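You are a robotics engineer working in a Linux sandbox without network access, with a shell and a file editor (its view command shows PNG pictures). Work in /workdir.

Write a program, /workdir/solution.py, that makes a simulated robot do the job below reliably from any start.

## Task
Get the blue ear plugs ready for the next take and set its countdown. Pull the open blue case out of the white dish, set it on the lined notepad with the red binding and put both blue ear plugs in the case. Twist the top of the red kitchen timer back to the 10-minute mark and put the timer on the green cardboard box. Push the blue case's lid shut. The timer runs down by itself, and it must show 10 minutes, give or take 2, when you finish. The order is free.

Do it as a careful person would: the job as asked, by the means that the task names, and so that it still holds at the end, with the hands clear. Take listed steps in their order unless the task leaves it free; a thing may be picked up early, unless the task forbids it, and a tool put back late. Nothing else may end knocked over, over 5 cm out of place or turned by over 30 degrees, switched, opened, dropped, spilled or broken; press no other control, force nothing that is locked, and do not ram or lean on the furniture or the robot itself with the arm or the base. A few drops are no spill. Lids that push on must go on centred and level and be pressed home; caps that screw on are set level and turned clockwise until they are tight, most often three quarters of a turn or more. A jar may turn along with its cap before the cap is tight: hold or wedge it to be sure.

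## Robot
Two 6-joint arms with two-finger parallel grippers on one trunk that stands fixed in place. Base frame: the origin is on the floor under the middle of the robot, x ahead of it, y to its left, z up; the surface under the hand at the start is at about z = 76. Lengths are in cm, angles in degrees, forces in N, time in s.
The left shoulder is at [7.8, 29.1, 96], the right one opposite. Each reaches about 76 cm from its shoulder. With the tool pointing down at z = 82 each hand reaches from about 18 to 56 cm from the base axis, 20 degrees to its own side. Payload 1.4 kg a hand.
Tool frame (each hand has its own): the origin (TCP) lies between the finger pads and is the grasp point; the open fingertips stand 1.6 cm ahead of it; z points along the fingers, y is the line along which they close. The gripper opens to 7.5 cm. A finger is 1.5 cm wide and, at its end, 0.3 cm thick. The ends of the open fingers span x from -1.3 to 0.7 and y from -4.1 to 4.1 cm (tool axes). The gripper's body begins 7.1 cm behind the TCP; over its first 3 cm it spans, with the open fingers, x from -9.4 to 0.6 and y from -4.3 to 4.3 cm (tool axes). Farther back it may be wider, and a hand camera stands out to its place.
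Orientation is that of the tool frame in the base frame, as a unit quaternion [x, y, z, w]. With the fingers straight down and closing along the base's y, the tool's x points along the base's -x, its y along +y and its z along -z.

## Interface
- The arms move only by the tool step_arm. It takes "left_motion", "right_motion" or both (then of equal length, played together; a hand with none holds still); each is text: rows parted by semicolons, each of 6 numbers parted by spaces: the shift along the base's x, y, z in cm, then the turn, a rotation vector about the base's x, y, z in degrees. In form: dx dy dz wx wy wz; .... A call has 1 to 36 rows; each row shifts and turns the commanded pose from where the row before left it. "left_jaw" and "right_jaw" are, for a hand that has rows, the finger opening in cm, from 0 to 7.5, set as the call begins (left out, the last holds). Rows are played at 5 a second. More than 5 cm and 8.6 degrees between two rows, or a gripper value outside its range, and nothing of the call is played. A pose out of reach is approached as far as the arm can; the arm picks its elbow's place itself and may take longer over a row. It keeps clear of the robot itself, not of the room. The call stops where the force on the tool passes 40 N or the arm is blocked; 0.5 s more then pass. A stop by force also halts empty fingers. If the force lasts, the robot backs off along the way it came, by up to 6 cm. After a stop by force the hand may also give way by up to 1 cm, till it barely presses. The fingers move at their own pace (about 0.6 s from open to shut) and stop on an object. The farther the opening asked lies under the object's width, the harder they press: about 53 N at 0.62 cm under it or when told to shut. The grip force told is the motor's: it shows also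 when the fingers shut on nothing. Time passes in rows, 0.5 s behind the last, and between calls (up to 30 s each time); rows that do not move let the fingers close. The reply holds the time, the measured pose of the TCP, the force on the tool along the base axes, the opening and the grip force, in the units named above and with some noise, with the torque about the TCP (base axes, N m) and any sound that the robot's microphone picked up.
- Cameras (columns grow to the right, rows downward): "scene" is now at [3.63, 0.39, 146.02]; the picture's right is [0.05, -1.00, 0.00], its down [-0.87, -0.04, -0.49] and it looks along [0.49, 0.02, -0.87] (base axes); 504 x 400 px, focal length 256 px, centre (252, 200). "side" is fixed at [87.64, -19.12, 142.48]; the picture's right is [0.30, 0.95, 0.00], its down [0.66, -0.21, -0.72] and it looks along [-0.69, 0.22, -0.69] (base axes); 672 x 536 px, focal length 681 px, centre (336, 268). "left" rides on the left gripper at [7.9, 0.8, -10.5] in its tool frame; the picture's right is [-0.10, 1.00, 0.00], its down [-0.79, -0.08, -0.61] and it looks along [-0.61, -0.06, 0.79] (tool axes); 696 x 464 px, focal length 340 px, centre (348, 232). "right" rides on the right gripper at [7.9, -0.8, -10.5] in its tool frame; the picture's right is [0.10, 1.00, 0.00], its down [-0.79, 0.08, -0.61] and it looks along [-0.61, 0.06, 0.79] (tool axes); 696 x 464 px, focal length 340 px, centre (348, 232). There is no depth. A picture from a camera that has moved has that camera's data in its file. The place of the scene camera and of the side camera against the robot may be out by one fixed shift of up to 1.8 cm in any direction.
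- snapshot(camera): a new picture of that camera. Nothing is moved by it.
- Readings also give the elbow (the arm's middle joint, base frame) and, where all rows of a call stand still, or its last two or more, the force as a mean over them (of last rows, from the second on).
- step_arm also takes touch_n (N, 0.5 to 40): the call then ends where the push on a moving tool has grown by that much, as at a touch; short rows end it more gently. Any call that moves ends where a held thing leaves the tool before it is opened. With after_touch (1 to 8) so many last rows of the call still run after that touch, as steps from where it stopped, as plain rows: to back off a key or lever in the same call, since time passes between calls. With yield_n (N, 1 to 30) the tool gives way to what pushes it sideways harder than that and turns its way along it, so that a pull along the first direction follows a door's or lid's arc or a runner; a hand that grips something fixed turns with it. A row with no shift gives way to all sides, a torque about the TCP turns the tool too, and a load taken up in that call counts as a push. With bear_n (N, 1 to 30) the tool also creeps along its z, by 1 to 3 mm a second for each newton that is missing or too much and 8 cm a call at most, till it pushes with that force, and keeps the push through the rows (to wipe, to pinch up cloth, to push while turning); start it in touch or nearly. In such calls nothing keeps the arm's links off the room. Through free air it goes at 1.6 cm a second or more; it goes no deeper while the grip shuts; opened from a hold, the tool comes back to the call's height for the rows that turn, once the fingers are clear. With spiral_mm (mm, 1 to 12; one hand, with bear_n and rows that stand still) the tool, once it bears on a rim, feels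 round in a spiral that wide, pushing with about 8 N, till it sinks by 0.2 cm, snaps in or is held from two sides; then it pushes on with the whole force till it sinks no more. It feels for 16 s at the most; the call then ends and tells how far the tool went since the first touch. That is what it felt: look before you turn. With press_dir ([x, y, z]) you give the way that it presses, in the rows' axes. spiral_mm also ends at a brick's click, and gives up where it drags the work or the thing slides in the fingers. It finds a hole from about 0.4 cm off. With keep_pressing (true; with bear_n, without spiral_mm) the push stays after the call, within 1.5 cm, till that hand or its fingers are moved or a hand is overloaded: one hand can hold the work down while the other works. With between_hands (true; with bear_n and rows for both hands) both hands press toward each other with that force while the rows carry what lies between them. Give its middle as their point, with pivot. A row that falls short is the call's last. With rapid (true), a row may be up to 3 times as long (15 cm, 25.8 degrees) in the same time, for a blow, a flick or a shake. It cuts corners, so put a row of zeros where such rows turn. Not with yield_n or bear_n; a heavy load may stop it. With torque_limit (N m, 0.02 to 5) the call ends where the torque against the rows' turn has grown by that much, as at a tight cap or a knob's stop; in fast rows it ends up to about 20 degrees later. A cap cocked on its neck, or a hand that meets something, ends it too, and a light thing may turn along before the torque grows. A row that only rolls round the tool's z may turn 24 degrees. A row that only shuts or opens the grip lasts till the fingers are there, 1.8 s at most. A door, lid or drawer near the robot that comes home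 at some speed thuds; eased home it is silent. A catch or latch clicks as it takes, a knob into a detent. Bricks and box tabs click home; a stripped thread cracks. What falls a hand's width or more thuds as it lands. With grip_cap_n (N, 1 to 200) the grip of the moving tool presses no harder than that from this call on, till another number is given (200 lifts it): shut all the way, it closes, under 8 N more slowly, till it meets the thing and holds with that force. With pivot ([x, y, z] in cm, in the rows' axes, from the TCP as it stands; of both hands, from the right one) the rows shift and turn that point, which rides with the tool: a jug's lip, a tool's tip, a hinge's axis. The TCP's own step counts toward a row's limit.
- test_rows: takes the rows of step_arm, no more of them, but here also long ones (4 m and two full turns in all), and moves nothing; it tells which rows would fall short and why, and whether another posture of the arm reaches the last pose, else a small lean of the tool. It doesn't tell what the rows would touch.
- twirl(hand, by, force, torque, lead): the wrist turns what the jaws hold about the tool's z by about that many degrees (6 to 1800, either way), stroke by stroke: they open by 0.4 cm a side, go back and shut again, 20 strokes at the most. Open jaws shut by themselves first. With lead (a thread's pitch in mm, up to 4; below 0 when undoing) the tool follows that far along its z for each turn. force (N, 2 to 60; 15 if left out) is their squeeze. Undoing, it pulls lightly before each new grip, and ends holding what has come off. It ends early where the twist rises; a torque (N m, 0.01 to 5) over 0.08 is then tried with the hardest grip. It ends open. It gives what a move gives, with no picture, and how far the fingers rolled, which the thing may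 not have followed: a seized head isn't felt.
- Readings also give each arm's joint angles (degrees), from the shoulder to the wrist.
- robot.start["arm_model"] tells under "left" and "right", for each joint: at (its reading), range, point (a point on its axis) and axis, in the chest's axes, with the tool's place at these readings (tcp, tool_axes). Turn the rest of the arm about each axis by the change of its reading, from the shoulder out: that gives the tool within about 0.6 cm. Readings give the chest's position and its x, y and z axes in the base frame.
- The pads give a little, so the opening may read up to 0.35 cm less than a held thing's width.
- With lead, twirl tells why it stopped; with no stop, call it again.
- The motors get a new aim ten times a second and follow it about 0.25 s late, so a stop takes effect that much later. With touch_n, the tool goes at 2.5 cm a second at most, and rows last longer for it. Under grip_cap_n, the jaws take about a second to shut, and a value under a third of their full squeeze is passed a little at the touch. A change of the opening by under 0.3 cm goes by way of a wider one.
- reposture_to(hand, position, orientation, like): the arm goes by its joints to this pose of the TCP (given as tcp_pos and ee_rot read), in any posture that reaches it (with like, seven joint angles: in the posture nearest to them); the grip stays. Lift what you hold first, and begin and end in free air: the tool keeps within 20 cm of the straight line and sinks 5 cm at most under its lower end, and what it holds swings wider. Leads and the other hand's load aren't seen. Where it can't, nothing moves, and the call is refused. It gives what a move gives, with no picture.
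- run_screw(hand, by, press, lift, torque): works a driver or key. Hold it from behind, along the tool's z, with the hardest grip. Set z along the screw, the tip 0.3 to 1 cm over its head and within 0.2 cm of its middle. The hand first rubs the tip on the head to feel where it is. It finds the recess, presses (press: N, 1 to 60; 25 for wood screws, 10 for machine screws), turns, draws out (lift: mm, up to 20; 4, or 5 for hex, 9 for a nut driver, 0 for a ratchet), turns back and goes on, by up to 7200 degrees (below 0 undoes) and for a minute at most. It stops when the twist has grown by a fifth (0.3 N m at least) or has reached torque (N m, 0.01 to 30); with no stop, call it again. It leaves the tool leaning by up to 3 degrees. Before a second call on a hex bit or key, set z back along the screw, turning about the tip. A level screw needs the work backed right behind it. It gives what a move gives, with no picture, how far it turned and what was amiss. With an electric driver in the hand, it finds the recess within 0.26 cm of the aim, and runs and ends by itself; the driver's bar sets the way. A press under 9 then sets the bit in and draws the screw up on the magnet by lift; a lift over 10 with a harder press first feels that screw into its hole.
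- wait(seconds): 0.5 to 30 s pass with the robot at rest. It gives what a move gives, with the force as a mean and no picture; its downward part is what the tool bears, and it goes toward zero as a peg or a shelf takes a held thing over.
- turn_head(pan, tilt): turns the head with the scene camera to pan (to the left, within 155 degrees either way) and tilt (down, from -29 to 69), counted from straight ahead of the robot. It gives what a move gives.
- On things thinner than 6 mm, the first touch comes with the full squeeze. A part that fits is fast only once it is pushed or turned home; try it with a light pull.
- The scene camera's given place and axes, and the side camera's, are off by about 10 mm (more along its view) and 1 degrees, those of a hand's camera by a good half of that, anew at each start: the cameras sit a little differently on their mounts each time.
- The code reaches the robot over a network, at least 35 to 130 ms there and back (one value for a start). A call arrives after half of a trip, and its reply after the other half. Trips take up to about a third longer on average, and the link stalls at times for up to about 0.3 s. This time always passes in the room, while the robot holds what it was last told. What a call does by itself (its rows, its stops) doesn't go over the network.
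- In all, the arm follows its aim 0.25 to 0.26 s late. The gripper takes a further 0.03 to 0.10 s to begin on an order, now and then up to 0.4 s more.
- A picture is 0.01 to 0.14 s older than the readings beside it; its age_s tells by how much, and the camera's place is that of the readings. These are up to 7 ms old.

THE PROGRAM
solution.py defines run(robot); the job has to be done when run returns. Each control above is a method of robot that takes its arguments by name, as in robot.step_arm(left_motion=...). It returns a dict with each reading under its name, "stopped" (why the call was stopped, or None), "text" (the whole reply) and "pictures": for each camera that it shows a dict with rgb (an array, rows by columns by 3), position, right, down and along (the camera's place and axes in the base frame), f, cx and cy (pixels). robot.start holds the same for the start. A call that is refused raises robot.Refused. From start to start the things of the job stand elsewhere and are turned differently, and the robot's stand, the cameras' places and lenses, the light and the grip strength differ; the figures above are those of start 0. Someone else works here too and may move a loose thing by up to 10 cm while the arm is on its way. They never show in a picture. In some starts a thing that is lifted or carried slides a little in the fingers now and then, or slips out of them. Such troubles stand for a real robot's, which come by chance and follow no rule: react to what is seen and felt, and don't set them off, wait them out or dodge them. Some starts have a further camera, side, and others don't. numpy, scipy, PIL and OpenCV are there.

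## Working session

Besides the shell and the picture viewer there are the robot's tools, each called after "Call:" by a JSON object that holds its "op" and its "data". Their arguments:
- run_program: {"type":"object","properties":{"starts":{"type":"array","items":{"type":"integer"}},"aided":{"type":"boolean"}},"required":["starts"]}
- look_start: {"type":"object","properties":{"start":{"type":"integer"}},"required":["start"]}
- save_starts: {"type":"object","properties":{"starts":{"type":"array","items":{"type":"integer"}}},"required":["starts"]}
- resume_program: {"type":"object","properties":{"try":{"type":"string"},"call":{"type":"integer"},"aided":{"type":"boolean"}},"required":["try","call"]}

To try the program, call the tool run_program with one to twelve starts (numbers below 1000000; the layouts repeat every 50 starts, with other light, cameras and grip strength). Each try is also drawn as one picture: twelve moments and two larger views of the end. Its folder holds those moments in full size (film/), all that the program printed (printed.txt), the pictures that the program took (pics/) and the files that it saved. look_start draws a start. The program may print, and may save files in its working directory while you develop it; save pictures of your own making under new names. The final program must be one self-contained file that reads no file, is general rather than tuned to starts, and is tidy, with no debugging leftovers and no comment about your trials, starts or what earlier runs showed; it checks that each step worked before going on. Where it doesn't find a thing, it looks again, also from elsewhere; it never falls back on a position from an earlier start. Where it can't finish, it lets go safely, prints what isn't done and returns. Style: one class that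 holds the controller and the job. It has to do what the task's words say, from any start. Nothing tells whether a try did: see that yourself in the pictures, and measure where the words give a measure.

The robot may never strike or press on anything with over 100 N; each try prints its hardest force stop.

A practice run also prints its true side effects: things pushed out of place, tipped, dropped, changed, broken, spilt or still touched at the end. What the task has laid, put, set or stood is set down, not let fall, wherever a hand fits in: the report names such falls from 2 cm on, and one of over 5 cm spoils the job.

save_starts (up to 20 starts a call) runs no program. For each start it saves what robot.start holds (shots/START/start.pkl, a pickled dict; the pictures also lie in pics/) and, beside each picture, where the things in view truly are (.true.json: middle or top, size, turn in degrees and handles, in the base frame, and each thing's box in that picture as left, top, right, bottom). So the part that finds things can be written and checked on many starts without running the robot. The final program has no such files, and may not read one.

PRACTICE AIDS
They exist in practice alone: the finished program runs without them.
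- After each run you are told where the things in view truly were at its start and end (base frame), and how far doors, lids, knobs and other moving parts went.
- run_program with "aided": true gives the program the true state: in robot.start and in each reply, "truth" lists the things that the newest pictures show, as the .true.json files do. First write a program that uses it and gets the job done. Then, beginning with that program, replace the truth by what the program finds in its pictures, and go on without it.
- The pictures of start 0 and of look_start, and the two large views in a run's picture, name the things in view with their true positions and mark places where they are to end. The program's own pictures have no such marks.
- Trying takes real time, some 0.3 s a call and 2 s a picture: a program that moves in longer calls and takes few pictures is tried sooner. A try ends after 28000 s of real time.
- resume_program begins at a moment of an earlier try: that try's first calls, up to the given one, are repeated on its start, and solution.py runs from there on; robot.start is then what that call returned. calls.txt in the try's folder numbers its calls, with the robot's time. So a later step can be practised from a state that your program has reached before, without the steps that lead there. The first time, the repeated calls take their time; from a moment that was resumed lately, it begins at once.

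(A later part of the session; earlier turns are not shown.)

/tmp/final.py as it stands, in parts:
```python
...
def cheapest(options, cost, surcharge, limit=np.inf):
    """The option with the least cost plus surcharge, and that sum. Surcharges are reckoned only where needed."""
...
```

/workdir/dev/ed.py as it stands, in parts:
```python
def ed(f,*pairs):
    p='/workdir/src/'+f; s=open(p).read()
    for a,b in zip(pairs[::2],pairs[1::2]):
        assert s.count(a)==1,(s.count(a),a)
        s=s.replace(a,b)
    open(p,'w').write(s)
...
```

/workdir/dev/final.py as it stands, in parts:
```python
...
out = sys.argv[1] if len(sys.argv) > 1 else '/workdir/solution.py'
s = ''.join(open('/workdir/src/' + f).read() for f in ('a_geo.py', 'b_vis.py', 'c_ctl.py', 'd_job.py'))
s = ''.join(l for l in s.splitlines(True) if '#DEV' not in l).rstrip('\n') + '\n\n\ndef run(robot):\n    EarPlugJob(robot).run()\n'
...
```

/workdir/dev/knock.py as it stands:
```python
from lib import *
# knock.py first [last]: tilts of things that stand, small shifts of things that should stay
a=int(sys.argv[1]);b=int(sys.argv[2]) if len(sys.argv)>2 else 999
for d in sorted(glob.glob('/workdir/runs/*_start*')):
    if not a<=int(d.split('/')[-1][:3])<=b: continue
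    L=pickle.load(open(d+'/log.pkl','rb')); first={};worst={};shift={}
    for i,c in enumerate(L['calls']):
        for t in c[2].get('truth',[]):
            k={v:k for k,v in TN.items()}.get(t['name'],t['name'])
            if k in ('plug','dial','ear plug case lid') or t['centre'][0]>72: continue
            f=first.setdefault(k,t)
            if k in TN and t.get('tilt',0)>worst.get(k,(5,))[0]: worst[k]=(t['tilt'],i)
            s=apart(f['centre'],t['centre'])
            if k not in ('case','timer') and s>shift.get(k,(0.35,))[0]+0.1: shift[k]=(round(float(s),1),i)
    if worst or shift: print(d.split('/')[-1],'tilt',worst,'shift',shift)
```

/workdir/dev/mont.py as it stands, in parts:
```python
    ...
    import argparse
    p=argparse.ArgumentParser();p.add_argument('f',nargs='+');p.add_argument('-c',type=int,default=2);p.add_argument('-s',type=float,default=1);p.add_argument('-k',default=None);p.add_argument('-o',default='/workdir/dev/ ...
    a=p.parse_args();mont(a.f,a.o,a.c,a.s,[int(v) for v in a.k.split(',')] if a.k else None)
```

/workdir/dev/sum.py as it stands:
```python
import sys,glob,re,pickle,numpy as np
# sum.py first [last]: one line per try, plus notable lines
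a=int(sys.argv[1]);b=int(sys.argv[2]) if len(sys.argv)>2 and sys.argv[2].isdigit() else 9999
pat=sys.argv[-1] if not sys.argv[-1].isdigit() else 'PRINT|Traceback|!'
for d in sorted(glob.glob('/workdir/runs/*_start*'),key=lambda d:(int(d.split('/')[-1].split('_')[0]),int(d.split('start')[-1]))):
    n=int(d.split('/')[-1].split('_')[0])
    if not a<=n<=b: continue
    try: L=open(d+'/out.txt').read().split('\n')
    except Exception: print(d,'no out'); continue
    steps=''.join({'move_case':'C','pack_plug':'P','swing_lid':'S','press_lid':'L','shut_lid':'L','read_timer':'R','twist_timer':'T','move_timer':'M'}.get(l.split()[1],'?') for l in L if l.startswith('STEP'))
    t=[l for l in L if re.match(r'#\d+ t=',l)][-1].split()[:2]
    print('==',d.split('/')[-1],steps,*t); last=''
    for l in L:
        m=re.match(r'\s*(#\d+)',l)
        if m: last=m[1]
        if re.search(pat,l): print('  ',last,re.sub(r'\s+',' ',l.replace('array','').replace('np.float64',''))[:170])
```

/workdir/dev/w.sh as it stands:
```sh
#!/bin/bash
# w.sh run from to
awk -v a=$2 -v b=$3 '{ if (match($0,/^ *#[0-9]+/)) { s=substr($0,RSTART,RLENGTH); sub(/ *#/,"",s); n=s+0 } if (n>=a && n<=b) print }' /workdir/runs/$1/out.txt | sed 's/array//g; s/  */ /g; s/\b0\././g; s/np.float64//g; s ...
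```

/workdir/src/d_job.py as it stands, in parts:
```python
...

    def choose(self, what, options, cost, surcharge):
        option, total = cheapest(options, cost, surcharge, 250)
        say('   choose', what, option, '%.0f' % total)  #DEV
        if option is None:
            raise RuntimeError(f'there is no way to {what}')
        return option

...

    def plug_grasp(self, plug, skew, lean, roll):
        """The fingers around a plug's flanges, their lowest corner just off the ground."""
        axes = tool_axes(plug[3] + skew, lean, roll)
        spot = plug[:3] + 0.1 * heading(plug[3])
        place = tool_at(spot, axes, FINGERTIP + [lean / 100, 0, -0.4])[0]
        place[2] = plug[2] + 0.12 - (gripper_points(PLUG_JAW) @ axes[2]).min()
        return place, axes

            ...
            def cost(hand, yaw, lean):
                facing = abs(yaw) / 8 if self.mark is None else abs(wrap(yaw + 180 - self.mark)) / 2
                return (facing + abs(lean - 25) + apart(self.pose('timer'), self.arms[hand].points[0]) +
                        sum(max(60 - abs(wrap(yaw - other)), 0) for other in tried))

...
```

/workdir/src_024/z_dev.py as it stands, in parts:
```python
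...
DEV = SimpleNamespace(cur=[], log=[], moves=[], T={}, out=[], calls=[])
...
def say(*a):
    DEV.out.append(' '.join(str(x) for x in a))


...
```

```bash
cd /workdir; cat > /tmp/e3.py <<'EOF'
import sys; sys.path.insert(0,'/workdir/dev')
from ed import *
ed('d_job.py',
"""    def choose(self, what, options, cost, surcharge):
        option, total = cheapest(options, cost, surcharge, 250)
        say('   choose', what, option, '%.0f' % total)  #DEV
""",
"""    @staticmethod
    def choose(what, options, cost, surcharge):
        option = cheapest(options, cost, surcharge, 250)[0]
        say('   choose', what, option, option and '%.0f' % (cost(*option) + surcharge(*option)))  #DEV
""",
"""    def plug_grasp(self, plug, skew, lean, roll):
""","""    @staticmethod
    def plug_grasp(plug, skew, lean, roll):
""")
EOF
python3 /tmp/e3.py; python3 dev/final.py /tmp/final.py; dev/mk.sh
```

```text
unused ['_', '__init__']
undefined []
unused attrs [] []
long [] lines 1444
built
```

Call:
{"op": "run_program", "data": {"starts": [200,201,202,203,204,205,206,207,208,209,210,211], "aided": true}}

```text
start 200: the program ran to its end; ended at 205 s after 166 calls; force stops 0; side effects: none; picture: runs/025_start200/film.png
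truly, at the start (base frame, cm): ear plug case middle [55.0, 9.0, 77.6], turned -90.0 degrees; test log pad middle [39.7, 21.2, 76.3], turned 83.0 degrees; two-flange ear plug middle [29.5, 0.4, 76.6], turned 156.0 degrees; two-flange ear plug middle [23.7, -9.5, 76.6], turned 108.0 degrees; dial middle [41.0, -15.0, 80.8], turned to 104.1 degrees (shut 0.0, open 355.0); kitchen timer middle [41.0, -15.0, 77.7], turned -90.0 degrees; large ear plug box middle [44.6, -25.0, 77.3], turned -10.0 degrees; ear plug case lid middle [51.7, 9.0, 80.1], turned to 120.0 degrees (shut 0.0, open 170.0); demonstration ear block middle [51.5, 63.4, 78.1], turned -90.0 degrees; drying dish middle [55.0, 9.0, 77.2], turned -90.0 degrees
truly, at the end (base frame, cm): ear plug case middle [39.2, 21.7, 77.5], turned -98.0 degrees; test log pad middle [39.7, 21.2, 76.3], turned 83.0 degrees; two-flange ear plug middle [39.3, 22.1, 77.4], turned 173.0 degrees; two-flange ear plug middle [38.9, 21.1, 77.4], turned 179.0 degrees; dial middle [44.6, -25.2, 83.4], turned to 60.0 degrees (shut 0.0, open 355.0); kitchen timer middle [44.6, -25.2, 80.3], turned -90.0 degrees; large ear plug box middle [44.6, -25.0, 77.3], turned -9.0 degrees; ear plug case lid middle [39.2, 21.7, 78.7], turned to -0.0 degrees (shut 0.0, open 170.0); mobile phone middle [50.3, -50.5, 108.4], turned -112.0 degrees; table tripod middle [55.1, -42.8, 94.2], turned -90.0 degrees; pocket camera middle [55.0, -45.1, 109.4], turned -112.0 degrees; camera head middle [55.3, -44.6, 114.6], turned to -0.0 degrees (shut -45.0, open 45.0); camera swivel arm middle [55.6, -43.5, 114.3], turned to -0.0 degrees (shut -90.0, open 90.0); demonstration ear block middle [51.5, 63.4, 78.1], turned -90.0 degrees; camera cable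 middle [66.4, -38.1, 89.2]
truly, parts that move: dial turns from 0 (shut) to 355 (open) degrees: 104.1 at the start, 60 to 104.1 on the way, 60 at the end; ear plug case lid turns from 0 (shut) to 170 (open) degrees: 120 at the start, -0 to 120.1 on the way, -0 at the end; camera swivel arm turns from -90 (shut) to 90 (open) degrees: -0 at the start, -0 to -0 on the way, -0 at the end; camera head turns from -45 (shut) to 45 (open) degrees: -0 at the start, -0 to -0 on the way, -0 at the end; right mouse button slides from 0 (shut) to 1 (open) mm: -0 at the start, -0 to -0 on the way, -0 at the end; ear plug case lid turns from 0 (shut) to 170 (open) degrees: 120 at the start, 120 to 120 on the way, 120 at the end; ear plug case lid turns from 0 (shut) to 170 (open) degrees: 26 at the start, 26 to 26 on the way, 26 at the end; ear plug case lid turns from 0 (shut) to 170 (open) degrees: 120 at the start, 120 to 120 on the way, 120 at the end
Done; the timer shows 10.1 minutes.

start 201: the program ran to its end; ended at 203 s after 154 calls; force stops 0; side effects: none; picture: runs/025_start201/film.png
truly, at the start (base frame, cm): ear plug case middle [55.0, 9.0, 77.6], turned -90.0 degrees; test log pad middle [38.7, 2.8, 76.3], turned 9.0 degrees; two-flange ear plug middle [33.9, 13.7, 76.6], turned -7.0 degrees; two-flange ear plug middle [26.4, 4.1, 76.6], turned 50.0 degrees; dial middle [41.0, -15.0, 80.8], turned to 104.2 degrees (shut 0.0, open 355.0); kitchen timer middle [41.0, -15.0, 77.7], turned -90.0 degrees; large ear plug box middle [58.6, -7.1, 77.3], turned 148.0 degrees; ear plug case lid middle [51.7, 9.0, 80.1], turned to 120.0 degrees (shut 0.0, open 170.0); drying dish middle [55.0, 9.0, 77.2], turned -90.0 degrees
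truly, at the end (base frame, cm): ear plug case middle [38.9, 2.4, 77.5], turned -127.0 degrees; test log pad middle [38.7, 2.8, 76.3], turned 9.0 degrees; two-flange ear plug middle [39.1, 2.7, 77.4], turned -35.0 degrees; two-flange ear plug middle [38.4, 1.8, 77.4], turned -34.0 degrees; dial middle [58.6, -7.2, 83.4], turned to 52.6 degrees (shut 0.0, open 355.0); kitchen timer middle [58.6, -7.2, 80.3], turned -79.0 degrees; large ear plug box middle [58.6, -7.1, 77.3], turned 148.0 degrees; ear plug case lid middle [38.9, 2.3, 78.7], turned to -0.0 degrees (shut 0.0, open 170.0); mobile phone middle [50.3, -50.4, 108.4], turned -112.0 degrees; table tripod middle [55.1, -42.7, 94.2], turned -90.0 degrees; pocket camera middle [55.0, -45.1, 109.4], turned -112.0 degrees; camera head middle [55.3, -44.5, 114.6], turned to -0.0 degrees (shut -45.0, open 45.0); camera swivel arm middle [55.6, -43.5, 114.3], turned to -0.0 degrees (shut -90.0, open 90.0); demonstration ear block middle [51.5, 63.4, 78.1], turned -90.0 degrees; camera cable middle [66.4, -38.1, 89.2]
truly, parts that move: dial turns from 0 (shut) to 355 (open) degrees: 104.2 at the start, 52.6 to 104.2 on the way, 52.6 at the end; ear plug case lid turns from 0 (shut) to 170 (open) degrees: 120 at the start, -0 to 120.1 on the way, -0 at the end; camera swivel arm turns from -90 (shut) to 90 (open) degrees: -0 at the start, -0 to -0 on the way, -0 at the end; camera head turns from -45 (shut) to 45 (open) degrees: -0 at the start, -0 to -0 on the way, -0 at the end; right mouse button slides from 0 (shut) to 1 (open) mm: -0 at the start, -0 to -0 on the way, -0 at the end; ear plug case lid turns from 0 (shut) to 170 (open) degrees: 120 at the start, 120 to 120 on the way, 120 at the end; ear plug case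 lid turns from 0 (shut) to 170 (open) degrees: 26 at the start, 26 to 26 on the way, 26 at the end; ear plug case lid turns from 0 (shut) to 170 (open) degrees: 120 at the start, 120 to 120 on the way, 120 at the end
Done; the timer shows 8.8 minutes.

start 202: the program ran to its end; ended at 194 s after 152 calls; force stops 0; side effects: none; picture: runs/025_start202/film.png
truly, at the start (base frame, cm): ear plug case middle [55.0, 4.0, 77.6], turned -90.0 degrees; test log pad middle [41.7, 0.3, 76.3], turned 1.0 degrees; two-flange ear plug middle [39.0, 13.4, 76.6], turned 24.0 degrees; two-flange ear plug middle [28.6, -9.3, 76.6], turned 51.0 degrees; dial middle [41.0, -20.0, 80.8], turned to 104.2 degrees (shut 0.0, open 355.0); kitchen timer middle [41.0, -20.0, 77.7], turned -90.0 degrees; large ear plug box middle [51.4, -30.1, 77.3], turned 47.0 degrees; ear plug case lid middle [51.7, 4.0, 80.1], turned to 120.0 degrees (shut 0.0, open 170.0); drying dish middle [55.0, 4.0, 77.2], turned -90.0 degrees; table tripod middle [55.1, -47.8, 94.2], turned -90.0 degrees; pocket camera middle [55.0, -50.1, 109.4], turned -112.0 degrees; camera swivel arm middle [55.6, -48.5, 114.3], turned to -0.0 degrees (shut -90.0, open 90.0); camera head middle [55.3, -49.6, 114.6], turned to -0.0 degrees (shut -45.0, open 45.0); mobile phone middle [50.3, -55.5, 108.4], turned -112.0 degrees
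truly, at the end (base frame, cm): ear plug case middle [40.9, 2.5, 77.5], turned -130.0 degrees; test log pad middle [41.7, 0.3, 76.3], turned 1.0 degrees; two-flange ear plug middle [40.3, 1.8, 77.5], turned -47.0 degrees; two-flange ear plug middle [41.1, 2.6, 77.4], turned -33.0 degrees; dial middle [51.3, -30.4, 83.4], turned to 59.9 degrees (shut 0.0, open 355.0); kitchen timer middle [51.3, -30.4, 80.3], turned -99.0 degrees; large ear plug box middle [51.4, -30.1, 77.3], turned 47.0 degrees; ear plug case lid middle [41.0, 2.4, 78.7], turned to -0.0 degrees (shut 0.0, open 170.0); mobile phone middle [50.3, -55.5, 108.4], turned -112.0 degrees; table tripod middle [55.1, -47.8, 94.2], turned -90.0 degrees; pocket camera middle [55.0, -50.1, 109.4], turned -112.0 degrees; camera head middle [55.3, -49.6, 114.6], turned to -0.0 degrees (shut -45.0, open 45.0); camera swivel arm middle [55.6, -48.5, 114.3], turned to -0.0 degrees (shut -90.0, open 90.0); demonstration ear block middle [51.5, 58.4, 78.1], turned -90.0 degrees; camera cable middle [66.4, -43.1, 89.2]
truly, parts that move: dial turns from 0 (shut) to 355 (open) degrees: 104.2 at the start, 59.9 to 104.2 on the way, 59.9 at the end; ear plug case lid turns from 0 (shut) to 170 (open) degrees: 120 at the start, -0 to 120.1 on the way, -0 at the end; camera swivel arm turns from -90 (shut) to 90 (open) degrees: -0 at the start, -0 to -0 on the way, -0 at the end; camera head turns from -45 (shut) to 45 (open) degrees: -0 at the start, -0 to -0 on the way, -0 at the end; right mouse button slides from 0 (shut) to 1 (open) mm: -0 at the start, -0 to -0 on the way, -0 at the end; mouse wheel turns from 0 (shut) to 360 (open) degrees: -0 at the start, -0 to -0 on the way, -0 at the end; ear plug case lid turns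 from 0 (shut) to 170 (open) degrees: 120 at the start, 120 to 120 on the way, 120 at the end; ear plug case lid turns from 0 (shut) to 170 (open) degrees: 26 at the start, 26 to 26 on the way, 26 at the end
Done; the timer shows 10.0 minutes.

start 203: the program ran to its end; ended at 204 s after 158 calls; force stops 0; side effects: none; picture: runs/025_start203/film.png
truly, at the start (base frame, cm): ear plug case middle [55.0, 14.0, 77.6], turned -90.0 degrees; test log pad middle [40.1, 2.4, 76.3], turned -87.0 degrees; two-flange ear plug middle [35.6, 22.0, 76.5], turned -85.0 degrees; two-flange ear plug middle [28.7, -7.5, 76.6], turned -10.0 degrees; dial middle [41.0, -10.0, 80.8], turned to 104.2 degrees (shut 0.0, open 355.0); kitchen timer middle [41.0, -10.0, 77.7], turned -90.0 degrees; large ear plug box middle [66.4, -6.9, 77.3], turned -84.0 degrees; ear plug case lid middle [51.7, 14.0, 80.1], turned to 120.0 degrees (shut 0.0, open 170.0); drying dish middle [55.0, 14.0, 77.2], turned -90.0 degrees; table tripod middle [55.1, -37.8, 94.2], turned -90.0 degrees; pocket camera middle [55.0, -40.1, 109.4], turned -112.0 degrees; camera swivel arm middle [55.6, -38.5, 114.3], turned to -0.0 degrees (shut -90.0, open 90.0); mobile phone middle [50.3, -45.5, 108.4], turned -112.0 degrees; small camera plug middle [57.7, -41.2, 105.9], turned -112.0 degrees; camera head middle [55.3, -39.6, 114.6], turned to -0.0 degrees (shut -45.0, open 45.0); camera cable middle [66.4, -33.1, 89.2]
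truly, at the end (base frame, cm): ear plug case middle [40.1, 1.9, 77.5], turned -134.0 degrees; test log pad middle [40.1, 2.4, 76.3], turned -87.0 degrees; two-flange ear plug middle [39.9, 1.4, 77.4], turned -45.0 degrees; two-flange ear plug middle [40.4, 2.4, 77.4], turned -40.0 degrees; dial middle [66.5, -7.0, 83.4], turned to 58.4 degrees (shut 0.0, open 355.0); kitchen timer middle [66.5, -7.0, 80.3], turned -90.0 degrees; large ear plug box middle [66.4, -6.9, 77.3], turned -84.0 degrees; ear plug case lid middle [40.1, 1.9, 78.7], turned to -0.0 degrees (shut 0.0, open 170.0); mobile phone middle [50.3, -45.5, 108.4], turned -112.0 degrees; table tripod middle [55.1, -37.8, 94.2], turned -90.0 degrees; pocket camera middle [55.0, -40.1, 109.4], turned -112.0 degrees; small camera plug middle [57.7, -41.2, 105.9], turned -112.0 degrees; camera head middle [55.3, -39.6, 114.6], turned to -0.0 degrees (shut -45.0, open 45.0); camera swivel arm middle [55.6, -38.5, 114.3], turned to -0.0 degrees (shut -90.0, open 90.0); demonstration ear block middle [51.5, 68.4, 78.1], turned -90.0 degrees; camera cable middle [66.4, -33.1, 89.2]
truly, parts that move: dial turns from 0 (shut) to 355 (open) degrees: 104.2 at the start, 58.4 to 104.2 on the way, 58.4 at the end; ear plug case lid turns from 0 (shut) to 170 (open) degrees: 120 at the start, -0 to 120.1 on the way, -0 at the end; camera swivel arm turns from -90 (shut) to 90 (open) degrees: -0 at the start, -0 to -0 on the way, -0 at the end; camera head turns from -45 (shut) to 45 (open) degrees: -0 at the start, -0 to -0 on the way, -0 at the end; ear plug case lid turns from 0 (shut) to 170 (open) degrees: 120 at the start, 120 to 120 on the way, 120 at the end; ear plug case lid turns from 0 (shut) to 170 (open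) degrees: 26 at the start, 26 to 26 on the way, 26 at the end; ear plug case lid turns from 0 (shut) to 170 (open) degrees: 120 at the start, 120 to 120 on the way, 120 at the end; ear plug case lid turns from 0 (shut) to 170 (open) degrees: 120 at the start, 120 to 120 on the way, 120 at the end
Done; the timer shows 9.8 minutes.

start 204: the program ran to its end; ended at 230 s after 164 calls; force stops 0; side effects: none; picture: runs/025_start204/film.png
truly, at the start (base frame, cm): ear plug case middle [60.0, 4.0, 77.6], turned -90.0 degrees; test log pad middle [44.8, -0.9, 76.3], turned 93.0 degrees; two-flange ear plug middle [41.1, 15.4, 76.5], turned 49.0 degrees; two-flange ear plug middle [32.1, -14.3, 76.6], turned 129.0 degrees; dial middle [46.0, -20.0, 80.8], turned to 104.2 degrees (shut 0.0, open 355.0); kitchen timer middle [46.0, -20.0, 77.7], turned -90.0 degrees; large ear plug box middle [69.9, -18.0, 77.3], turned -91.0 degrees; ear plug case lid middle [56.7, 4.0, 80.1], turned to 120.0 degrees (shut 0.0, open 170.0); table tripod middle [60.1, -47.7, 94.2], turned -90.0 degrees; drying dish middle [60.0, 4.0, 77.2], turned -90.0 degrees; pocket camera middle [60.0, -50.1, 109.4], turned -112.0 degrees; camera swivel arm middle [60.6, -48.5, 114.3], turned to -0.0 degrees (shut -90.0, open 90.0); mobile phone middle [55.3, -55.4, 108.4], turned -112.0 degrees; camera head middle [60.3, -49.5, 114.6], turned to -0.0 degrees (shut -45.0, open 45.0); camera cable middle [71.4, -43.1, 89.2]
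truly, at the end (base frame, cm): ear plug case middle [42.8, 0.1, 77.5], turned -136.0 degrees; test log pad middle [44.8, -0.9, 76.3], turned 93.0 degrees; two-flange ear plug middle [42.4, -0.2, 77.4], turned -46.0 degrees; two-flange ear plug middle [42.9, 0.5, 77.4], turned 132.0 degrees; dial middle [69.9, -18.1, 83.4], turned to 58.4 degrees (shut 0.0, open 355.0); kitchen timer middle [69.9, -18.1, 80.3], turned -90.0 degrees; large ear plug box middle [69.9, -18.0, 77.3], turned -91.0 degrees; ear plug case lid middle [42.9, 0.1, 78.7], turned to -0.0 degrees (shut 0.0, open 170.0); mobile phone middle [55.3, -55.4, 108.4], turned -112.0 degrees; table tripod middle [60.1, -47.7, 94.2], turned -90.0 degrees; pocket camera middle [60.0, -50.1, 109.4], turned -112.0 degrees; camera head middle [60.3, -49.5, 114.6], turned to -0.0 degrees (shut -45.0, open 45.0); camera swivel arm middle [60.6, -48.5, 114.3], turned to -0.0 degrees (shut -90.0, open 90.0); demonstration ear block middle [56.5, 58.4, 78.1], turned -90.0 degrees
truly, parts that move: dial turns from 0 (shut) to 355 (open) degrees: 104.2 at the start, 58.4 to 104.2 on the way, 58.4 at the end; ear plug case lid turns from 0 (shut) to 170 (open) degrees: 120 at the start, -0 to 120.1 on the way, -0 at the end; camera swivel arm turns from -90 (shut) to 90 (open) degrees: -0 at the start, -0 to -0 on the way, -0 at the end; camera head turns from -45 (shut) to 45 (open) degrees: -0 at the start, -0 to -0 on the way, -0 at the end; ear plug case lid turns from 0 (shut) to 170 (open) degrees: 120 at the start, 120 to 120 on the way, 120 at the end; ear plug case lid turns from 0 (shut) to 170 (open) degrees: 26 at the start, 26 to 26 on the way, 26 at the end; right mouse button slides from 0 (shut) to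 1 (open) mm: -0 at the start, -0 to -0 on the way, -0 at the end; ear plug case lid turns from 0 (shut) to 170 (open) degrees: 120 at the start, 120 to 120 on the way, 120 at the end
Done; the timer shows 9.8 minutes.

start 205: the program ran to its end; ended at 216 s after 160 calls; force stops 0; side effects: none; picture: runs/025_start205/film.png
truly, at the start (base frame, cm): ear plug case middle [55.0, 9.0, 77.6], turned -90.0 degrees; test log pad middle [39.8, 12.7, 76.3], turned 92.0 degrees; two-flange ear plug middle [23.8, 15.9, 76.6], turned 104.0 degrees; two-flange ear plug middle [39.1, -7.6, 76.6], turned 105.0 degrees; dial middle [41.0, -15.0, 80.8], turned to 104.2 degrees (shut 0.0, open 355.0); kitchen timer middle [41.0, -15.0, 77.7], turned -90.0 degrees; large ear plug box middle [55.1, -25.0, 77.3], turned -32.0 degrees; ear plug case lid middle [51.7, 9.0, 80.1], turned to 120.0 degrees (shut 0.0, open 170.0); drying dish middle [55.0, 9.0, 77.2], turned -90.0 degrees; table tripod middle [55.1, -42.8, 94.2], turned -90.0 degrees; pocket camera middle [55.0, -45.1, 109.4], turned -112.0 degrees; camera swivel arm middle [55.6, -43.5, 114.3], turned to -0.0 degrees (shut -90.0, open 90.0); camera head middle [55.3, -44.6, 114.6], turned to -0.0 degrees (shut -45.0, open 45.0); right mouse button middle [69.8, -25.4, 78.5], slid to -0.0 (shut 0.0, open 0.1); camera cable middle [66.4, -38.1, 89.2]
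truly, at the end (base frame, cm): ear plug case middle [39.9, 13.0, 77.5], turned -123.0 degrees; test log pad middle [39.8, 12.7, 76.3], turned 92.0 degrees; two-flange ear plug middle [39.4, 12.5, 77.4], turned 138.0 degrees; two-flange ear plug middle [39.9, 13.5, 77.4], turned -46.0 degrees; dial middle [54.9, -25.2, 83.4], turned to 58.0 degrees (shut 0.0, open 355.0); kitchen timer middle [54.9, -25.2, 80.3], turned -88.0 degrees; large ear plug box middle [55.1, -25.0, 77.3], turned -32.0 degrees; ear plug case lid middle [40.0, 13.0, 78.7], turned to -0.0 degrees (shut 0.0, open 170.0); mobile phone middle [50.3, -50.5, 108.4], turned -112.0 degrees; table tripod middle [55.1, -42.8, 94.2], turned -90.0 degrees; pocket camera middle [55.0, -45.1, 109.4], turned -112.0 degrees; camera head middle [55.3, -44.6, 114.6], turned to -0.0 degrees (shut -45.0, open 45.0); camera swivel arm middle [55.6, -43.5, 114.3], turned to -0.0 degrees (shut -90.0, open 90.0); demonstration ear block middle [51.5, 63.4, 78.1], turned -90.0 degrees; camera cable middle [66.4, -38.1, 89.2]
truly, parts that move: dial turns from 0 (shut) to 355 (open) degrees: 104.2 at the start, 58 to 104.2 on the way, 58 at the end; ear plug case lid turns from 0 (shut) to 170 (open) degrees: 120 at the start, -0 to 120.1 on the way, -0 at the end; camera swivel arm turns from -90 (shut) to 90 (open) degrees: -0 at the start, -0 to -0 on the way, -0 at the end; camera head turns from -45 (shut) to 45 (open) degrees: -0 at the start, -0 to -0 on the way, -0 at the end; right mouse button slides from 0 (shut) to 1 (open) mm: -0 at the start, -0 to -0 on the way, -0 at the end; ear plug case lid turns from 0 (shut) to 170 (open) degrees: 120 at the start, 120 to 120 on the way, 120 at the end; ear plug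 case lid turns from 0 (shut) to 170 (open) degrees: 26 at the start, 26 to 26 on the way, 26 at the end; ear plug case lid turns from 0 (shut) to 170 (open) degrees: 120 at the start, 120 to 120 on the way, 120 at the end
Setback: the timer is no longer where it was
Done; the timer shows 9.7 minutes.

start 206: the program ran to its end; ended at 211 s after 157 calls; force stops 0; side effects: none; picture: runs/025_start206/film.png
truly, at the start (base frame, cm): ear plug case middle [55.0, 9.0, 77.6], turned -90.0 degrees; test log pad middle [35.3, 17.5, 76.3], turned 85.0 degrees; two-flange ear plug middle [32.4, -3.1, 76.6], turned -94.0 degrees; two-flange ear plug middle [26.5, -7.3, 76.6], turned 30.0 degrees; dial middle [41.0, -15.0, 80.8], turned to 104.2 degrees (shut 0.0, open 355.0); kitchen timer middle [41.0, -15.0, 77.7], turned -90.0 degrees; large ear plug box middle [58.9, -7.3, 77.3], turned -31.0 degrees; ear plug case lid middle [51.7, 9.0, 80.1], turned to 120.0 degrees (shut 0.0, open 170.0); drying dish middle [55.0, 9.0, 77.2], turned -90.0 degrees
truly, at the end (base frame, cm): ear plug case middle [35.8, 16.9, 77.5], turned -106.0 degrees; test log pad middle [35.3, 17.5, 76.3], turned 85.0 degrees; two-flange ear plug middle [36.0, 17.7, 77.4], turned -10.0 degrees; two-flange ear plug middle [35.6, 16.2, 77.4], turned -10.0 degrees; dial middle [58.7, -7.5, 83.4], turned to 59.0 degrees (shut 0.0, open 355.0); kitchen timer middle [58.7, -7.5, 80.3], turned -80.0 degrees; large ear plug box middle [58.9, -7.3, 77.3], turned -31.0 degrees; ear plug case lid middle [35.9, 16.8, 78.7], turned to -0.0 degrees (shut 0.0, open 170.0); mobile phone middle [50.3, -50.4, 108.4], turned -112.0 degrees; table tripod middle [55.1,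 -42.7, 94.2], turned -90.0 degrees; pocket camera middle [55.0, -45.1, 109.4], turned -112.0 degrees; camera head middle [55.3, -44.5, 114.6], turned to -0.0 degrees (shut -45.0, open 45.0); camera swivel arm middle [55.6, -43.5, 114.3], turned to -0.0 degrees (shut -90.0, open 90.0); demonstration ear block middle [51.5, 63.4, 78.1], turned -90.0 degrees; camera cable middle [66.4, -38.1, 89.2]
truly, parts that move: dial turns from 0 (shut) to 355 (open) degrees: 104.2 at the start, 59 to 104.2 on the way, 59 at the end; ear plug case lid turns from 0 (shut) to 170 (open) degrees: 120 at the start, -0 to 120.5 on the way, -0 at the end; camera swivel arm turns from -90 (shut) to 90 (open) degrees: -0 at the start, -0 to -0 on the way, -0 at the end; camera head turns from -45 (shut) to 45 (open) degrees: -0 at the start, -0 to -0 on the way, -0 at the end; right mouse button slides from 0 (shut) to 1 (open) mm: -0 at the start, -0 to -0 on the way, -0 at the end; ear plug case lid turns from 0 (shut) to 170 (open) degrees: 120 at the start, 120 to 120 on the way, 120 at the end; ear plug case lid turns from 0 (shut) to 170 (open) degrees: 26 at the start, 26 to 26 on the way, 26 at the end; ear plug case lid turns from 0 (shut) to 170 (open) degrees: 120 at the start, 120 to 120 on the way, 120 at the end
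Done; the timer shows 9.9 minutes.

start 207: the program ran to its end; ended at 220 s after 156 calls; force stops 0; side effects: none; picture: runs/025_start207/film.png
truly, at the start (base frame, cm): ear plug case middle [53.7, 17.0, 77.6], turned -45.0 degrees; test log pad middle [35.2, 12.6, 76.3], turned 114.0 degrees; two-flange ear plug middle [42.7, -3.3, 76.6], turned 158.0 degrees; two-flange ear plug middle [35.5, -13.2, 76.6], turned 2.0 degrees; dial middle [60.8, -9.9, 80.8], turned to 104.3 degrees (shut 0.0, open 355.0); kitchen timer middle [60.8, -9.9, 77.7], turned -45.0 degrees; large ear plug box middle [64.9, 1.7, 77.3], turned -147.0 degrees; ear plug case lid middle [51.4, 14.6, 80.1], turned to 120.0 degrees (shut 0.0, open 170.0); drying dish middle [53.7, 17.0, 77.2], turned -45.0 degrees; demonstration ear block middle [12.8, 53.0, 78.1], turned -45.0 degrees
truly, at the end (base frame, cm): ear plug case middle [35.3, 12.5, 77.5], turned -124.0 degrees; test log pad middle [35.2, 12.6, 76.3], turned 114.0 degrees; two-flange ear plug middle [34.9, 11.9, 77.4], turned 141.0 degrees; two-flange ear plug middle [35.3, 13.0, 77.4], turned -33.0 degrees; dial middle [64.9, 1.4, 83.4], turned to 57.1 degrees (shut 0.0, open 355.0); kitchen timer middle [64.9, 1.4, 80.3], turned -25.0 degrees; large ear plug box middle [64.9, 1.7, 77.3], turned -147.0 degrees; ear plug case lid middle [35.4, 12.5, 78.7], turned to -0.0 degrees (shut 0.0, open 170.0); demonstration ear block middle [12.8, 53.0, 78.1], turned -45.0 degrees
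truly, parts that move: dial turns from 0 (shut) to 355 (open) degrees: 104.3 at the start, 57.1 to 104.3 on the way, 57.1 at the end; ear plug case lid turns from 0 (shut) to 170 (open) degrees: 120 at the start, -0 to 120.3 on the way, -0 at the end; ear plug case lid turns from 0 (shut) to 170 (open) degrees: 120 at the start, 120 to 120 on the way, 120 at the end; ear plug case lid turns from 0 (shut) to 170 (open) degrees: 26 at the start, 26 to 26 on the way, 26 at the end; right mouse button slides from 0 (shut) to 1 (open) mm: -0 at the start, -0 to -0 on the way, -0 at the end; left mouse button slides from 0 (shut) to 1 (open) mm: -0 at the start, -0 to -0 on the way, -0 at the end; mouse wheel turns from 0 (shut) to 360 (open) degrees: -0 at the start, -0 to -0 on the way, -0 at the end; ear plug case lid turns from 0 (shut) to 170 (open) degrees: 120 at the start, 120 to 120 on the way, 120 at the end
Done; the timer shows 9.6 minutes.

start 208: the program ran to its end; ended at 218 s after 165 calls; force stops 0; side effects: none; picture: runs/025_start208/film.png
truly, at the start (base frame, cm): ear plug case middle [50.0, 9.0, 77.6], turned -90.0 degrees; test log pad middle [34.4, 9.6, 76.3], turned 165.0 degrees; two-flange ear plug middle [23.8, 12.5, 76.6], turned -159.0 degrees; two-flange ear plug middle [20.7, -11.5, 76.6], turned -138.0 degrees; dial middle [36.0, -15.0, 80.8], turned to 104.2 degrees (shut 0.0, open 355.0); kitchen timer middle [36.0, -15.0, 77.7], turned -90.0 degrees; large ear plug box middle [53.8, -14.1, 77.3], turned 151.0 degrees; ear plug case lid middle [46.7, 9.0, 80.1], turned to 120.0 degrees (shut 0.0, open 170.0); drying dish middle [50.0, 9.0, 77.2], turned -90.0 degrees; table tripod middle [50.1, -42.7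, 94.2], turned -90.0 degrees; camera cable middle [61.4, -38.1, 89.2]; laptop power plug middle [66.3, -31.8, 83.8], turned -154.0 degrees; computer mouse middle [67.4, -25.1, 77.7], turned -141.0 degrees
truly, at the end (base frame, cm): ear plug case middle [35.1, 9.0, 77.5], turned -125.0 degrees; test log pad middle [34.4, 9.6, 76.3], turned 165.0 degrees; two-flange ear plug middle [35.6, 9.5, 77.4], turned 143.0 degrees; two-flange ear plug middle [34.9, 8.6, 77.4], turned 140.0 degrees; dial middle [53.9, -14.4, 83.4], turned to 56.8 degrees (shut 0.0, open 355.0); kitchen timer middle [53.9, -14.4, 80.3], turned -80.0 degrees; large ear plug box middle [53.8, -14.1, 77.3], turned 151.0 degrees; ear plug case lid middle [35.1, 9.0, 78.7], turned to -0.0 degrees (shut 0.0, open 170.0); mobile phone middle [45.3, -50.4, 108.4], turned -112.0 degrees; table tripod middle [50.1, -42.7, 94.2], turned -90.0 degrees; pocket camera middle [50.0, -45.1, 109.4], turned -112.0 degrees; camera head middle [50.3, -44.5, 114.6], turned to -0.0 degrees (shut -45.0, open 45.0); camera swivel arm middle [50.6, -43.5, 114.3], turned to -0.0 degrees (shut -90.0, open 90.0); demonstration ear block middle [46.5, 63.4, 78.1], turned -90.0 degrees; camera cable middle [61.4, -38.1, 89.2]; laptop lid middle [70.4, -49.8, 96.6], turned to 113.5 degrees (shut 0.0, open 135.0)
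truly, parts that move: dial turns from 0 (shut) to 355 (open) degrees: 104.2 at the start, 56.8 to 104.2 on the way, 56.8 at the end; ear plug case lid turns from 0 (shut) to 170 (open) degrees: 120 at the start, -0 to 120.3 on the way, -0 at the end; laptop power button slides from 0 (shut) to 1 (open) mm: -0 at the start, -0 to -0 on the way, -0 at the end; slash key slides from 0 (shut) to 1 (open) mm: -0 at the start, -0 to -0 on the way, -0 at the end; delete key slides from 0 (shut) to 1 (open) mm: -0 at the start, -0 to -0 on the way, -0 at the end; right mouse button slides from 0 (shut) to 1 (open) mm: -0 at the start, -0 to -0 on the way, -0 at the end; mouse wheel turns from 0 (shut) to 360 (open) degrees: -0 at the start, -0 to -0 on the way, -0 at the end; left mouse button slides from 0 (shut) to 1 (open) mm: -0 at the start, -0 to -0 on the way, -0 at the end
Done; the timer shows 9.5 minutes.

start 209: the program ran to its end; ended at 205 s after 143 calls; force stops 0; side effects: none; picture: runs/025_start209/film.png
truly, at the start (base frame, cm): ear plug case middle [60.0, 4.0, 77.6], turned -90.0 degrees; test log pad middle [42.6, -5.7, 76.3], turned 5.0 degrees; two-flange ear plug middle [37.7, 5.9, 76.6], turned -114.0 degrees; two-flange ear plug middle [33.5, -9.7, 76.6], turned -180.0 degrees; dial middle [46.0, -20.0, 80.8], turned to 104.2 degrees (shut 0.0, open 355.0); kitchen timer middle [46.0, -20.0, 77.7], turned -90.0 degrees; large ear plug box middle [60.6, -14.3, 77.3], turned -94.0 degrees; ear plug case lid middle [56.7, 4.0, 80.1], turned to 120.0 degrees (shut 0.0, open 170.0); drying dish middle [60.0, 4.0, 77.2], turned -90.0 degrees; table tripod middle [60.1, -47.7, 94.2], turned -90.0 degrees; pocket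 camera middle [60.0, -50.1, 109.4], turned -112.0 degrees; camera swivel arm middle [60.6, -48.5, 114.3], turned to -0.0 degrees (shut -90.0, open 90.0); mobile phone middle [55.3, -55.4, 108.4], turned -112.0 degrees; camera head middle [60.3, -49.5, 114.6], turned to -0.0 degrees (shut -45.0, open 45.0); camera cable middle [71.4, -43.1, 89.2]
truly, at the end (base frame, cm): ear plug case middle [40.9, -3.7, 77.5], turned -134.0 degrees; test log pad middle [42.6, -5.7, 76.3], turned 4.0 degrees; two-flange ear plug middle [40.4, -4.2, 77.4], turned 135.0 degrees; two-flange ear plug middle [41.3, -3.5, 77.4], turned 131.0 degrees; dial middle [60.1, -14.6, 83.4], turned to 59.0 degrees (shut 0.0, open 355.0); kitchen timer middle [60.1, -14.6, 80.3], turned -80.0 degrees; large ear plug box middle [60.6, -14.3, 77.3], turned -94.0 degrees; ear plug case lid middle [41.0, -3.7, 78.7], turned to -0.0 degrees (shut 0.0, open 170.0); mobile phone middle [55.3, -55.4, 108.4], turned -112.0 degrees; table tripod middle [60.1, -47.7, 94.2], turned -90.0 degrees; pocket camera middle [60.0, -50.1, 109.4], turned -112.0 degrees; camera head middle [60.3, -49.5, 114.6], turned to -0.0 degrees (shut -45.0, open 45.0); camera swivel arm middle [60.6, -48.5, 114.3], turned to -0.0 degrees (shut -90.0, open 90.0); demonstration ear block middle [56.5, 58.4, 78.1], turned -90.0 degrees
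truly, parts that move: dial turns from 0 (shut) to 355 (open) degrees: 104.2 at the start, 59 to 104.2 on the way, 59 at the end; ear plug case lid turns from 0 (shut) to 170 (open) degrees: 120 at the start, -0 to 120.1 on the way, -0 at the end; camera swivel arm turns from -90 (shut) to 90 (open) degrees: -0 at the start, -0 to -0 on the way, -0 at the end; camera head turns from -45 (shut) to 45 (open) degrees: -0 at the start, -0 to -0 on the way, -0 at the end; ear plug case lid turns from 0 (shut) to 170 (open) degrees: 120 at the start, 120 to 120 on the way, 120 at the end; ear plug case lid turns from 0 (shut) to 170 (open) degrees: 26 at the start, 26 to 26 on the way, 26 at the end; right mouse button slides from 0 (shut) to 1 (open) mm: -0 at the start, -0 to -0 on the way, -0 at the end; ear plug case lid turns from 0 (shut) to 170 (open) degrees: 120 at the start, 120 to 120 on the way, 120 at the end
Done; the timer shows 9.9 minutes.

start 210: the program ran to its end; ended at 209 s after 166 calls; force stops 0; side effects: none; picture: runs/025_start210/film.png
truly, at the start (base frame, cm): ear plug case middle [55.0, 14.0, 77.6], turned -90.0 degrees; test log pad middle [29.9, 18.6, 76.3], turned -11.0 degrees; two-flange ear plug middle [39.9, 23.8, 76.6], turned 19.0 degrees; two-flange ear plug middle [28.8, 5.1, 76.6], turned 165.0 degrees; dial middle [41.0, -10.0, 80.8], turned to 104.2 degrees (shut 0.0, open 355.0); kitchen timer middle [41.0, -10.0, 77.7], turned -90.0 degrees; large ear plug box middle [57.6, -21.6, 77.3], turned -73.0 degrees; ear plug case lid middle [51.7, 14.0, 80.1], turned to 120.0 degrees (shut 0.0, open 170.0); drying dish middle [55.0, 14.0, 77.2], turned -90.0 degrees; table tripod middle [55.1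, -37.7, 94.2], turned -90.0 degrees
truly, at the end (base frame, cm): ear plug case middle [31.8, 18.1, 77.5], turned -107.0 degrees; test log pad middle [29.9, 18.6, 76.3], turned -11.0 degrees; two-flange ear plug middle [31.6, 17.7, 77.4], turned -17.0 degrees; two-flange ear plug middle [32.0, 18.8, 77.4], turned 158.0 degrees; dial middle [57.3, -21.7, 83.4], turned to 58.2 degrees (shut 0.0, open 355.0); kitchen timer middle [57.3, -21.7, 80.3], turned -90.0 degrees; large ear plug box middle [57.6, -21.6, 77.3], turned -73.0 degrees; ear plug case lid middle [31.9, 18.1, 78.7], turned to -0.0 degrees (shut 0.0, open 170.0); mobile phone middle [50.3, -45.4, 108.4], turned -112.0 degrees; table tripod middle [55.1, -37.7, 94.2], turned -90.0 degrees; pocket camera middle [55.0, -40.1, 109.4], turned -112.0 degrees; camera head middle [55.3, -39.5, 114.6], turned to -0.0 degrees (shut -45.0, open 45.0); camera swivel arm middle [55.6, -38.5, 114.3], turned to -0.0 degrees (shut -90.0, open 90.0); demonstration ear block middle [51.5, 68.4, 78.1], turned -90.0 degrees; camera cable middle [66.4, -33.1, 89.2]
truly, parts that move: dial turns from 0 (shut) to 355 (open) degrees: 104.2 at the start, 58.2 to 104.2 on the way, 58.2 at the end; ear plug case lid turns from 0 (shut) to 170 (open) degrees: 120 at the start, -0 to 120.3 on the way, -0 at the end; camera swivel arm turns from -90 (shut) to 90 (open) degrees: -0 at the start, -0 to -0 on the way, -0 at the end; camera head turns from -45 (shut) to 45 (open) degrees: -0 at the start, -0 to -0 on the way, -0 at the end; right mouse button slides from 0 (shut) to 1 (open) mm: -0 at the start, -0 to -0 on the way, -0 at the end; ear plug case lid turns from 0 (shut) to 170 (open) degrees: 120 at the start, 120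 to 120 on the way, 120 at the end; ear plug case lid turns from 0 (shut) to 170 (open) degrees: 26 at the start, 26 to 26 on the way, 26 at the end; ear plug case lid turns from 0 (shut) to 170 (open) degrees: 120 at the start, 120 to 120 on the way, 120 at the end
Setback: the timer is no longer where it was
Done; the timer shows 9.7 minutes.

start 211: the program ran to its end; ended at 224 s after 166 calls; force stops 0; side effects: none; picture: runs/025_start211/film.png
truly, at the start (base frame, cm): ear plug case middle [60.0, 4.0, 77.6], turned -90.0 degrees; test log pad middle [47.0, 6.1, 76.3], turned 171.0 degrees; two-flange ear plug middle [26.7, 1.1, 76.5], turned 44.0 degrees; two-flange ear plug middle [43.9, -6.9, 76.6], turned 114.0 degrees; dial middle [46.0, -20.0, 80.8], turned to 104.2 degrees (shut 0.0, open 355.0); kitchen timer middle [46.0, -20.0, 77.7], turned -90.0 degrees; large ear plug box middle [59.7, -17.3, 77.3], turned 178.0 degrees; ear plug case lid middle [56.7, 4.0, 80.1], turned to 120.0 degrees (shut 0.0, open 170.0); drying dish middle [60.0, 4.0, 77.2], turned -90.0 degrees
truly, at the end (base frame, cm): ear plug case middle [45.1, 10.3, 77.5], turned -120.0 degrees; test log pad middle [47.0, 6.1, 76.3], turned 171.0 degrees; two-flange ear plug middle [44.6, 9.6, 77.4], turned -38.0 degrees; two-flange ear plug middle [45.5, 10.4, 77.4], turned 145.0 degrees; dial middle [59.6, -17.4, 83.4], turned to 60.1 degrees (shut 0.0, open 355.0); kitchen timer middle [59.6, -17.4, 80.3], turned -90.0 degrees; large ear plug box middle [59.7, -17.3, 77.3], turned 178.0 degrees; ear plug case lid middle [45.2, 10.2, 78.7], turned to -0.0 degrees (shut 0.0, open 170.0); mobile phone middle [55.3, -55.5, 108.4], turned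 -112.0 degrees; table tripod middle [60.1, -47.8, 94.2], turned -90.0 degrees; pocket camera middle [60.0, -50.1, 109.4], turned -112.0 degrees; camera head middle [60.3, -49.6, 114.6], turned to -0.0 degrees (shut -45.0, open 45.0); camera swivel arm middle [60.6, -48.5, 114.3], turned to -0.0 degrees (shut -90.0, open 90.0); demonstration ear block middle [56.5, 58.4, 78.1], turned -90.0 degrees
truly, parts that move: dial turns from 0 (shut) to 355 (open) degrees: 104.2 at the start, 60.1 to 104.2 on the way, 60.1 at the end; ear plug case lid turns from 0 (shut) to 170 (open) degrees: 120 at the start, -0 to 120.1 on the way, -0 at the end; camera head turns from -45 (shut) to 45 (open) degrees: -0 at the start, -0 to -0 on the way, -0 at the end; camera swivel arm turns from -90 (shut) to 90 (open) degrees: -0 at the start, -0 to -0 on the way, -0 at the end; ear plug case lid turns from 0 (shut) to 170 (open) degrees: 120 at the start, 120 to 120 on the way, 120 at the end; ear plug case lid turns from 0 (shut) to 170 (open) degrees: 26 at the start, 26 to 26 on the way, 26 at the end; right mouse button slides from 0 (shut) to 1 (open) mm: -0 at the start, -0 to -0 on the way, -0 at the end; ear plug case lid turns from 0 (shut) to 170 (open) degrees: 120 at the start, 120 to 120 on the way, 120 at the end
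Done; the timer shows 10.0 minutes.
```

```bash
cd /workdir; python3 dev/sum.py 25 'Setback'; (cd dev; python3 knock.py 25); dev/w.sh 025_start201 108 150 200
```

```text
== 025_start200 CPPLLLRTM #165 t=205.1
== 025_start201 CPPLLLRTM #153 t=202.9
== 025_start202 CPPLLLRTM #151 t=193.8
== 025_start203 CPPLLLRTM #157 t=204.2
== 025_start204 CPPLLLRTM #163 t=229.2
== 025_start205 CPPLLLRTMM #159 t=215.5
   #131 PRINT Setback: the timer is no longer where it was
== 025_start206 CPPLLLRTM #156 t=211.2
== 025_start207 CPPLLLRTM #155 t=220.1
== 025_start208 CPPLLLRTM #164 t=217.4
== 025_start209 CPPLLRTM #142 t=205.1
== 025_start210 CPPLLLLRTMM #165 t=209.1
   #138 PRINT Setback: the timer is no longer where it was
== 025_start211 CPPLLLLRTM #165 t=223.7
025_start207 tilt {'case': (8, 23)} shift {}
025_start210 tilt {'case': (6, 96)} shift {}
025_start211 tilt {'case': (9, 113)} shift {}
#108 t=138.5 r [39.07 2.26 84.51] y-37 l10 F [-1.6 -1.8 -1.1] gap .0 45.0 
#109 t=142.0 r [40.04 2.35 80.5] y-36 l10 F [.1 1.0 9.1] gap .0 45.5 {'heard': 'click'}
#110 t=143.7 r [39.76 1.98 83.71] y-37 l10 F [5.2 5.7 -2.3] gap .0 45.4 
#111 t=144.6 r [39.73 1.94 83.6] y-37 l10 F [-4.9 -5.2 -.5] gap .0 45.6 
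#112 t=145.8 r [39.68 1.85 83.66] y-37 l10 F [-1.6 -2.1 -.4] gap 7.5 .1 
 #113 look right box(2) dis(2) cas(1) not(-12) plugs [] .5s
 EST case [39.61 2.17 76.66 143.26 .79]
 TRUE case [38.9 2.4 77.5] -127.0 0 | lid [38.9 2.3 78.7] -.0 | plugs [39.1 2.7 77.4] -35.0 19 | plugs [38.4 1.8 77.4] -34.0 54 
STEP read_timer
 choose look at the timer ('right' 0 25) 39
 choose get there (1 0) 4
#114 t=149.1 r [40.27 -14.85 85.61] y-0 l25 F [6.4 5.0 -.5] gap 7.5 .1 
 #115 look right box(3) tim(1) dis(2) plugs [] .5s
 dial {'mark': (181.5) 'past': (5.0) 'q': (.7076180204400541) 'tens': ([.32 .92 .54 .35 .35 .27])}
 TRUE timer [41.0 -15.0 77.7] -90.0 0 | dial [41.0 -15.0 80.8] 89.3
STEP twist_timer
 choose twist the timer ('right' 0 0) 0
#116 t=151.8 r [41.61 -15.31 85.6] y-13 l-0 F [-7.9 -1.9 .0] gap 7.5 .0 
 #117 look right tim(2) dis(3) plugs [] .4s
#118 t=153.9 r [41.8 -15.27 82.01] y-13 l0 F [1.9 .5 2.2] gap 7.5 .0 
 settle [-.02 -.05 .07]
 #119 look right tim(1) plugs [] .1s
#120 t=155.1 r [41.6 -15.34 81.72] y-14 l-0 F [-6.6 -1.9 .2] gap 7.5 .0 
 settle [-.21 -.11 -.22]
#121 t=155.9 r [41.78 -15.29 81.81] y-14 l-0 F [-7.7 -2.3 .7] gap 7.5 .1 
 settle [-.04 -.06 -.13]
#122 t=156.7 r [41.78 -15.18 81.88] y-13 l-0 F [3.9 1.2 -.2] gap 7.5 .1 
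#123 t=158.0 r [41.8 -15.27 81.85] y-14 l-0 F [-1.2 .4 1.3] gap 6.09 34.8 
#124 t=161.6 r [41.71 -15.21 81.79] y13 l-0 F [-3.7 -1.1 14.9] gap 6.09 34.5 
#125 t=162.5 r [41.74 -15.23 81.87] y13 l-0 F [5.5 2.6 -.2] gap 6.09 35.4 
#126 t=163.5 r [41.73 -15.23 81.86] y13 l-0 F [1.1 .9 .3] gap 7.48 .0 
#127 t=165.0 r [41.73 -15.28 84.66] y13 l-0 F [-.9 -.3 -2.0] gap 7.48 .0 
 #128 look right box(1) tim(0) cas(1) plugs [] .4s
 dial {'mark': (181.5) 'past': (.41666666666666785) 'q': (.8968051962707438) 'tens': ([.18 .45 .3  .33 .36 .23])}
 TRUE timer [41.0 -15.0 77.7] -90.0 0 | dial [41.0 -15.0 80.8] 61.9
STEP move_timer
 choose take the timer to the box ('right' 20 30) 31
#129 t=170.6 r [57.2 -8.01 88.41] y20 l30 F [-12.7 -6.4 -1.8] gap 7.48 .1 
 #130 look right box(5) dis(2) plugs [] .3s
#131 t=173.3 r [39.53 -15.62 85.79] y10 l30 F [6.3 2.8 -1.0] gap 7.48 .2 
 #132 look right box(1) tim(2) dis(1) cas(2) plugs [] .6s
#133 t=176.1 r [40.86 -15.55 79.68] y10 l30 F [-.5 1.9 1.9] gap 7.48 .1 
 settle [-.06 -.06 -.06]
 #134 look right tim(2) plugs [] .4s
#135 t=177.4 r [40.89 -15.52 79.79] y10 l30 F [-3.8 -1.4 1.9] gap 7.48 .0 
 settle [-.01 . .06]
#136 t=178.2 r [40.87 -15.54 79.78] y10 l30 F [-.4 .6 .5] gap 7.48 .1 
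#137 t=179.7 r [40.87 -15.58 79.79] y10 l30 F [-1.0 .3 .0] gap 6.12 28.1 
#138 t=180.7 r [40.18 -15.94 81.07] y10 l29 F [-.3 1.1 -4.2] gap 6.12 28.2 
 choose get there (1 0) 5
#139 t=183.6 r [57.97 -7.84 83.6] y20 l29 F [-9.1 -4.2 -1.6] gap 6.09 27.3 
 #140 look scene dis(-0) not(-1) plugs [] .2s
 #141 look right box(1) dis(8) plugs [] .2s
 green .9715017631081275
#142 t=185.1 r [58.22 -7.83 82.95] y20 l29 F [-3.3 -.3 .7] gap 6.09 26.6 
#143 t=186.3 r [58.57 -7.66 82.82] y20 l30 F [5.0 2.0 5.0] gap 6.09 27.5 
#144 t=187.2 r [58.57 -7.67 82.91] y20 l31 F [2.4 .8 -.2] gap 6.09 27.3 
#145 t=188.2 r [58.48 -7.72 82.7] y20 l31 F [4.6 2.1 1.1] gap 7.5 .0 
#146 t=189.9 r [56.84 -8.28 88.51] y20 l31 F [6.2 1.8 -1.5] gap 7.5 .0 
 #147 look right tim(-0) dis(1) plugs [] .2s
 dial {'mark': (193.5) 'past': (9.0) 'q': (.6689976753074651) 'tens': ([.66 .25 .27 .3  .15 .13])}
 TRUE timer [58.6 -7.2 80.3] -79.0 0 | dial [58.6 -7.2 83.4] 54.0
#148 t=191.1 l [26.91 47.36 102.12] y-30 l7 F [.7 -1.3 -1.0] gap 5.41 .0 
#149 t=195.9 r [27.74 -49.32 103.34] y33 l9 F [-2.1 2.7 -3.3] gap 7.5 .1 
#150 t=198.9 l [35.81 14.35 98.96] y-7 l19 F [-3.2 2.1 -1.0] gap 7.5 .0 
#150 t=198.9 r [35.94 -13.79 99.85] y10 l22 F [-2.4 -2.7 -1.1] gap 7.5 .1 
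```

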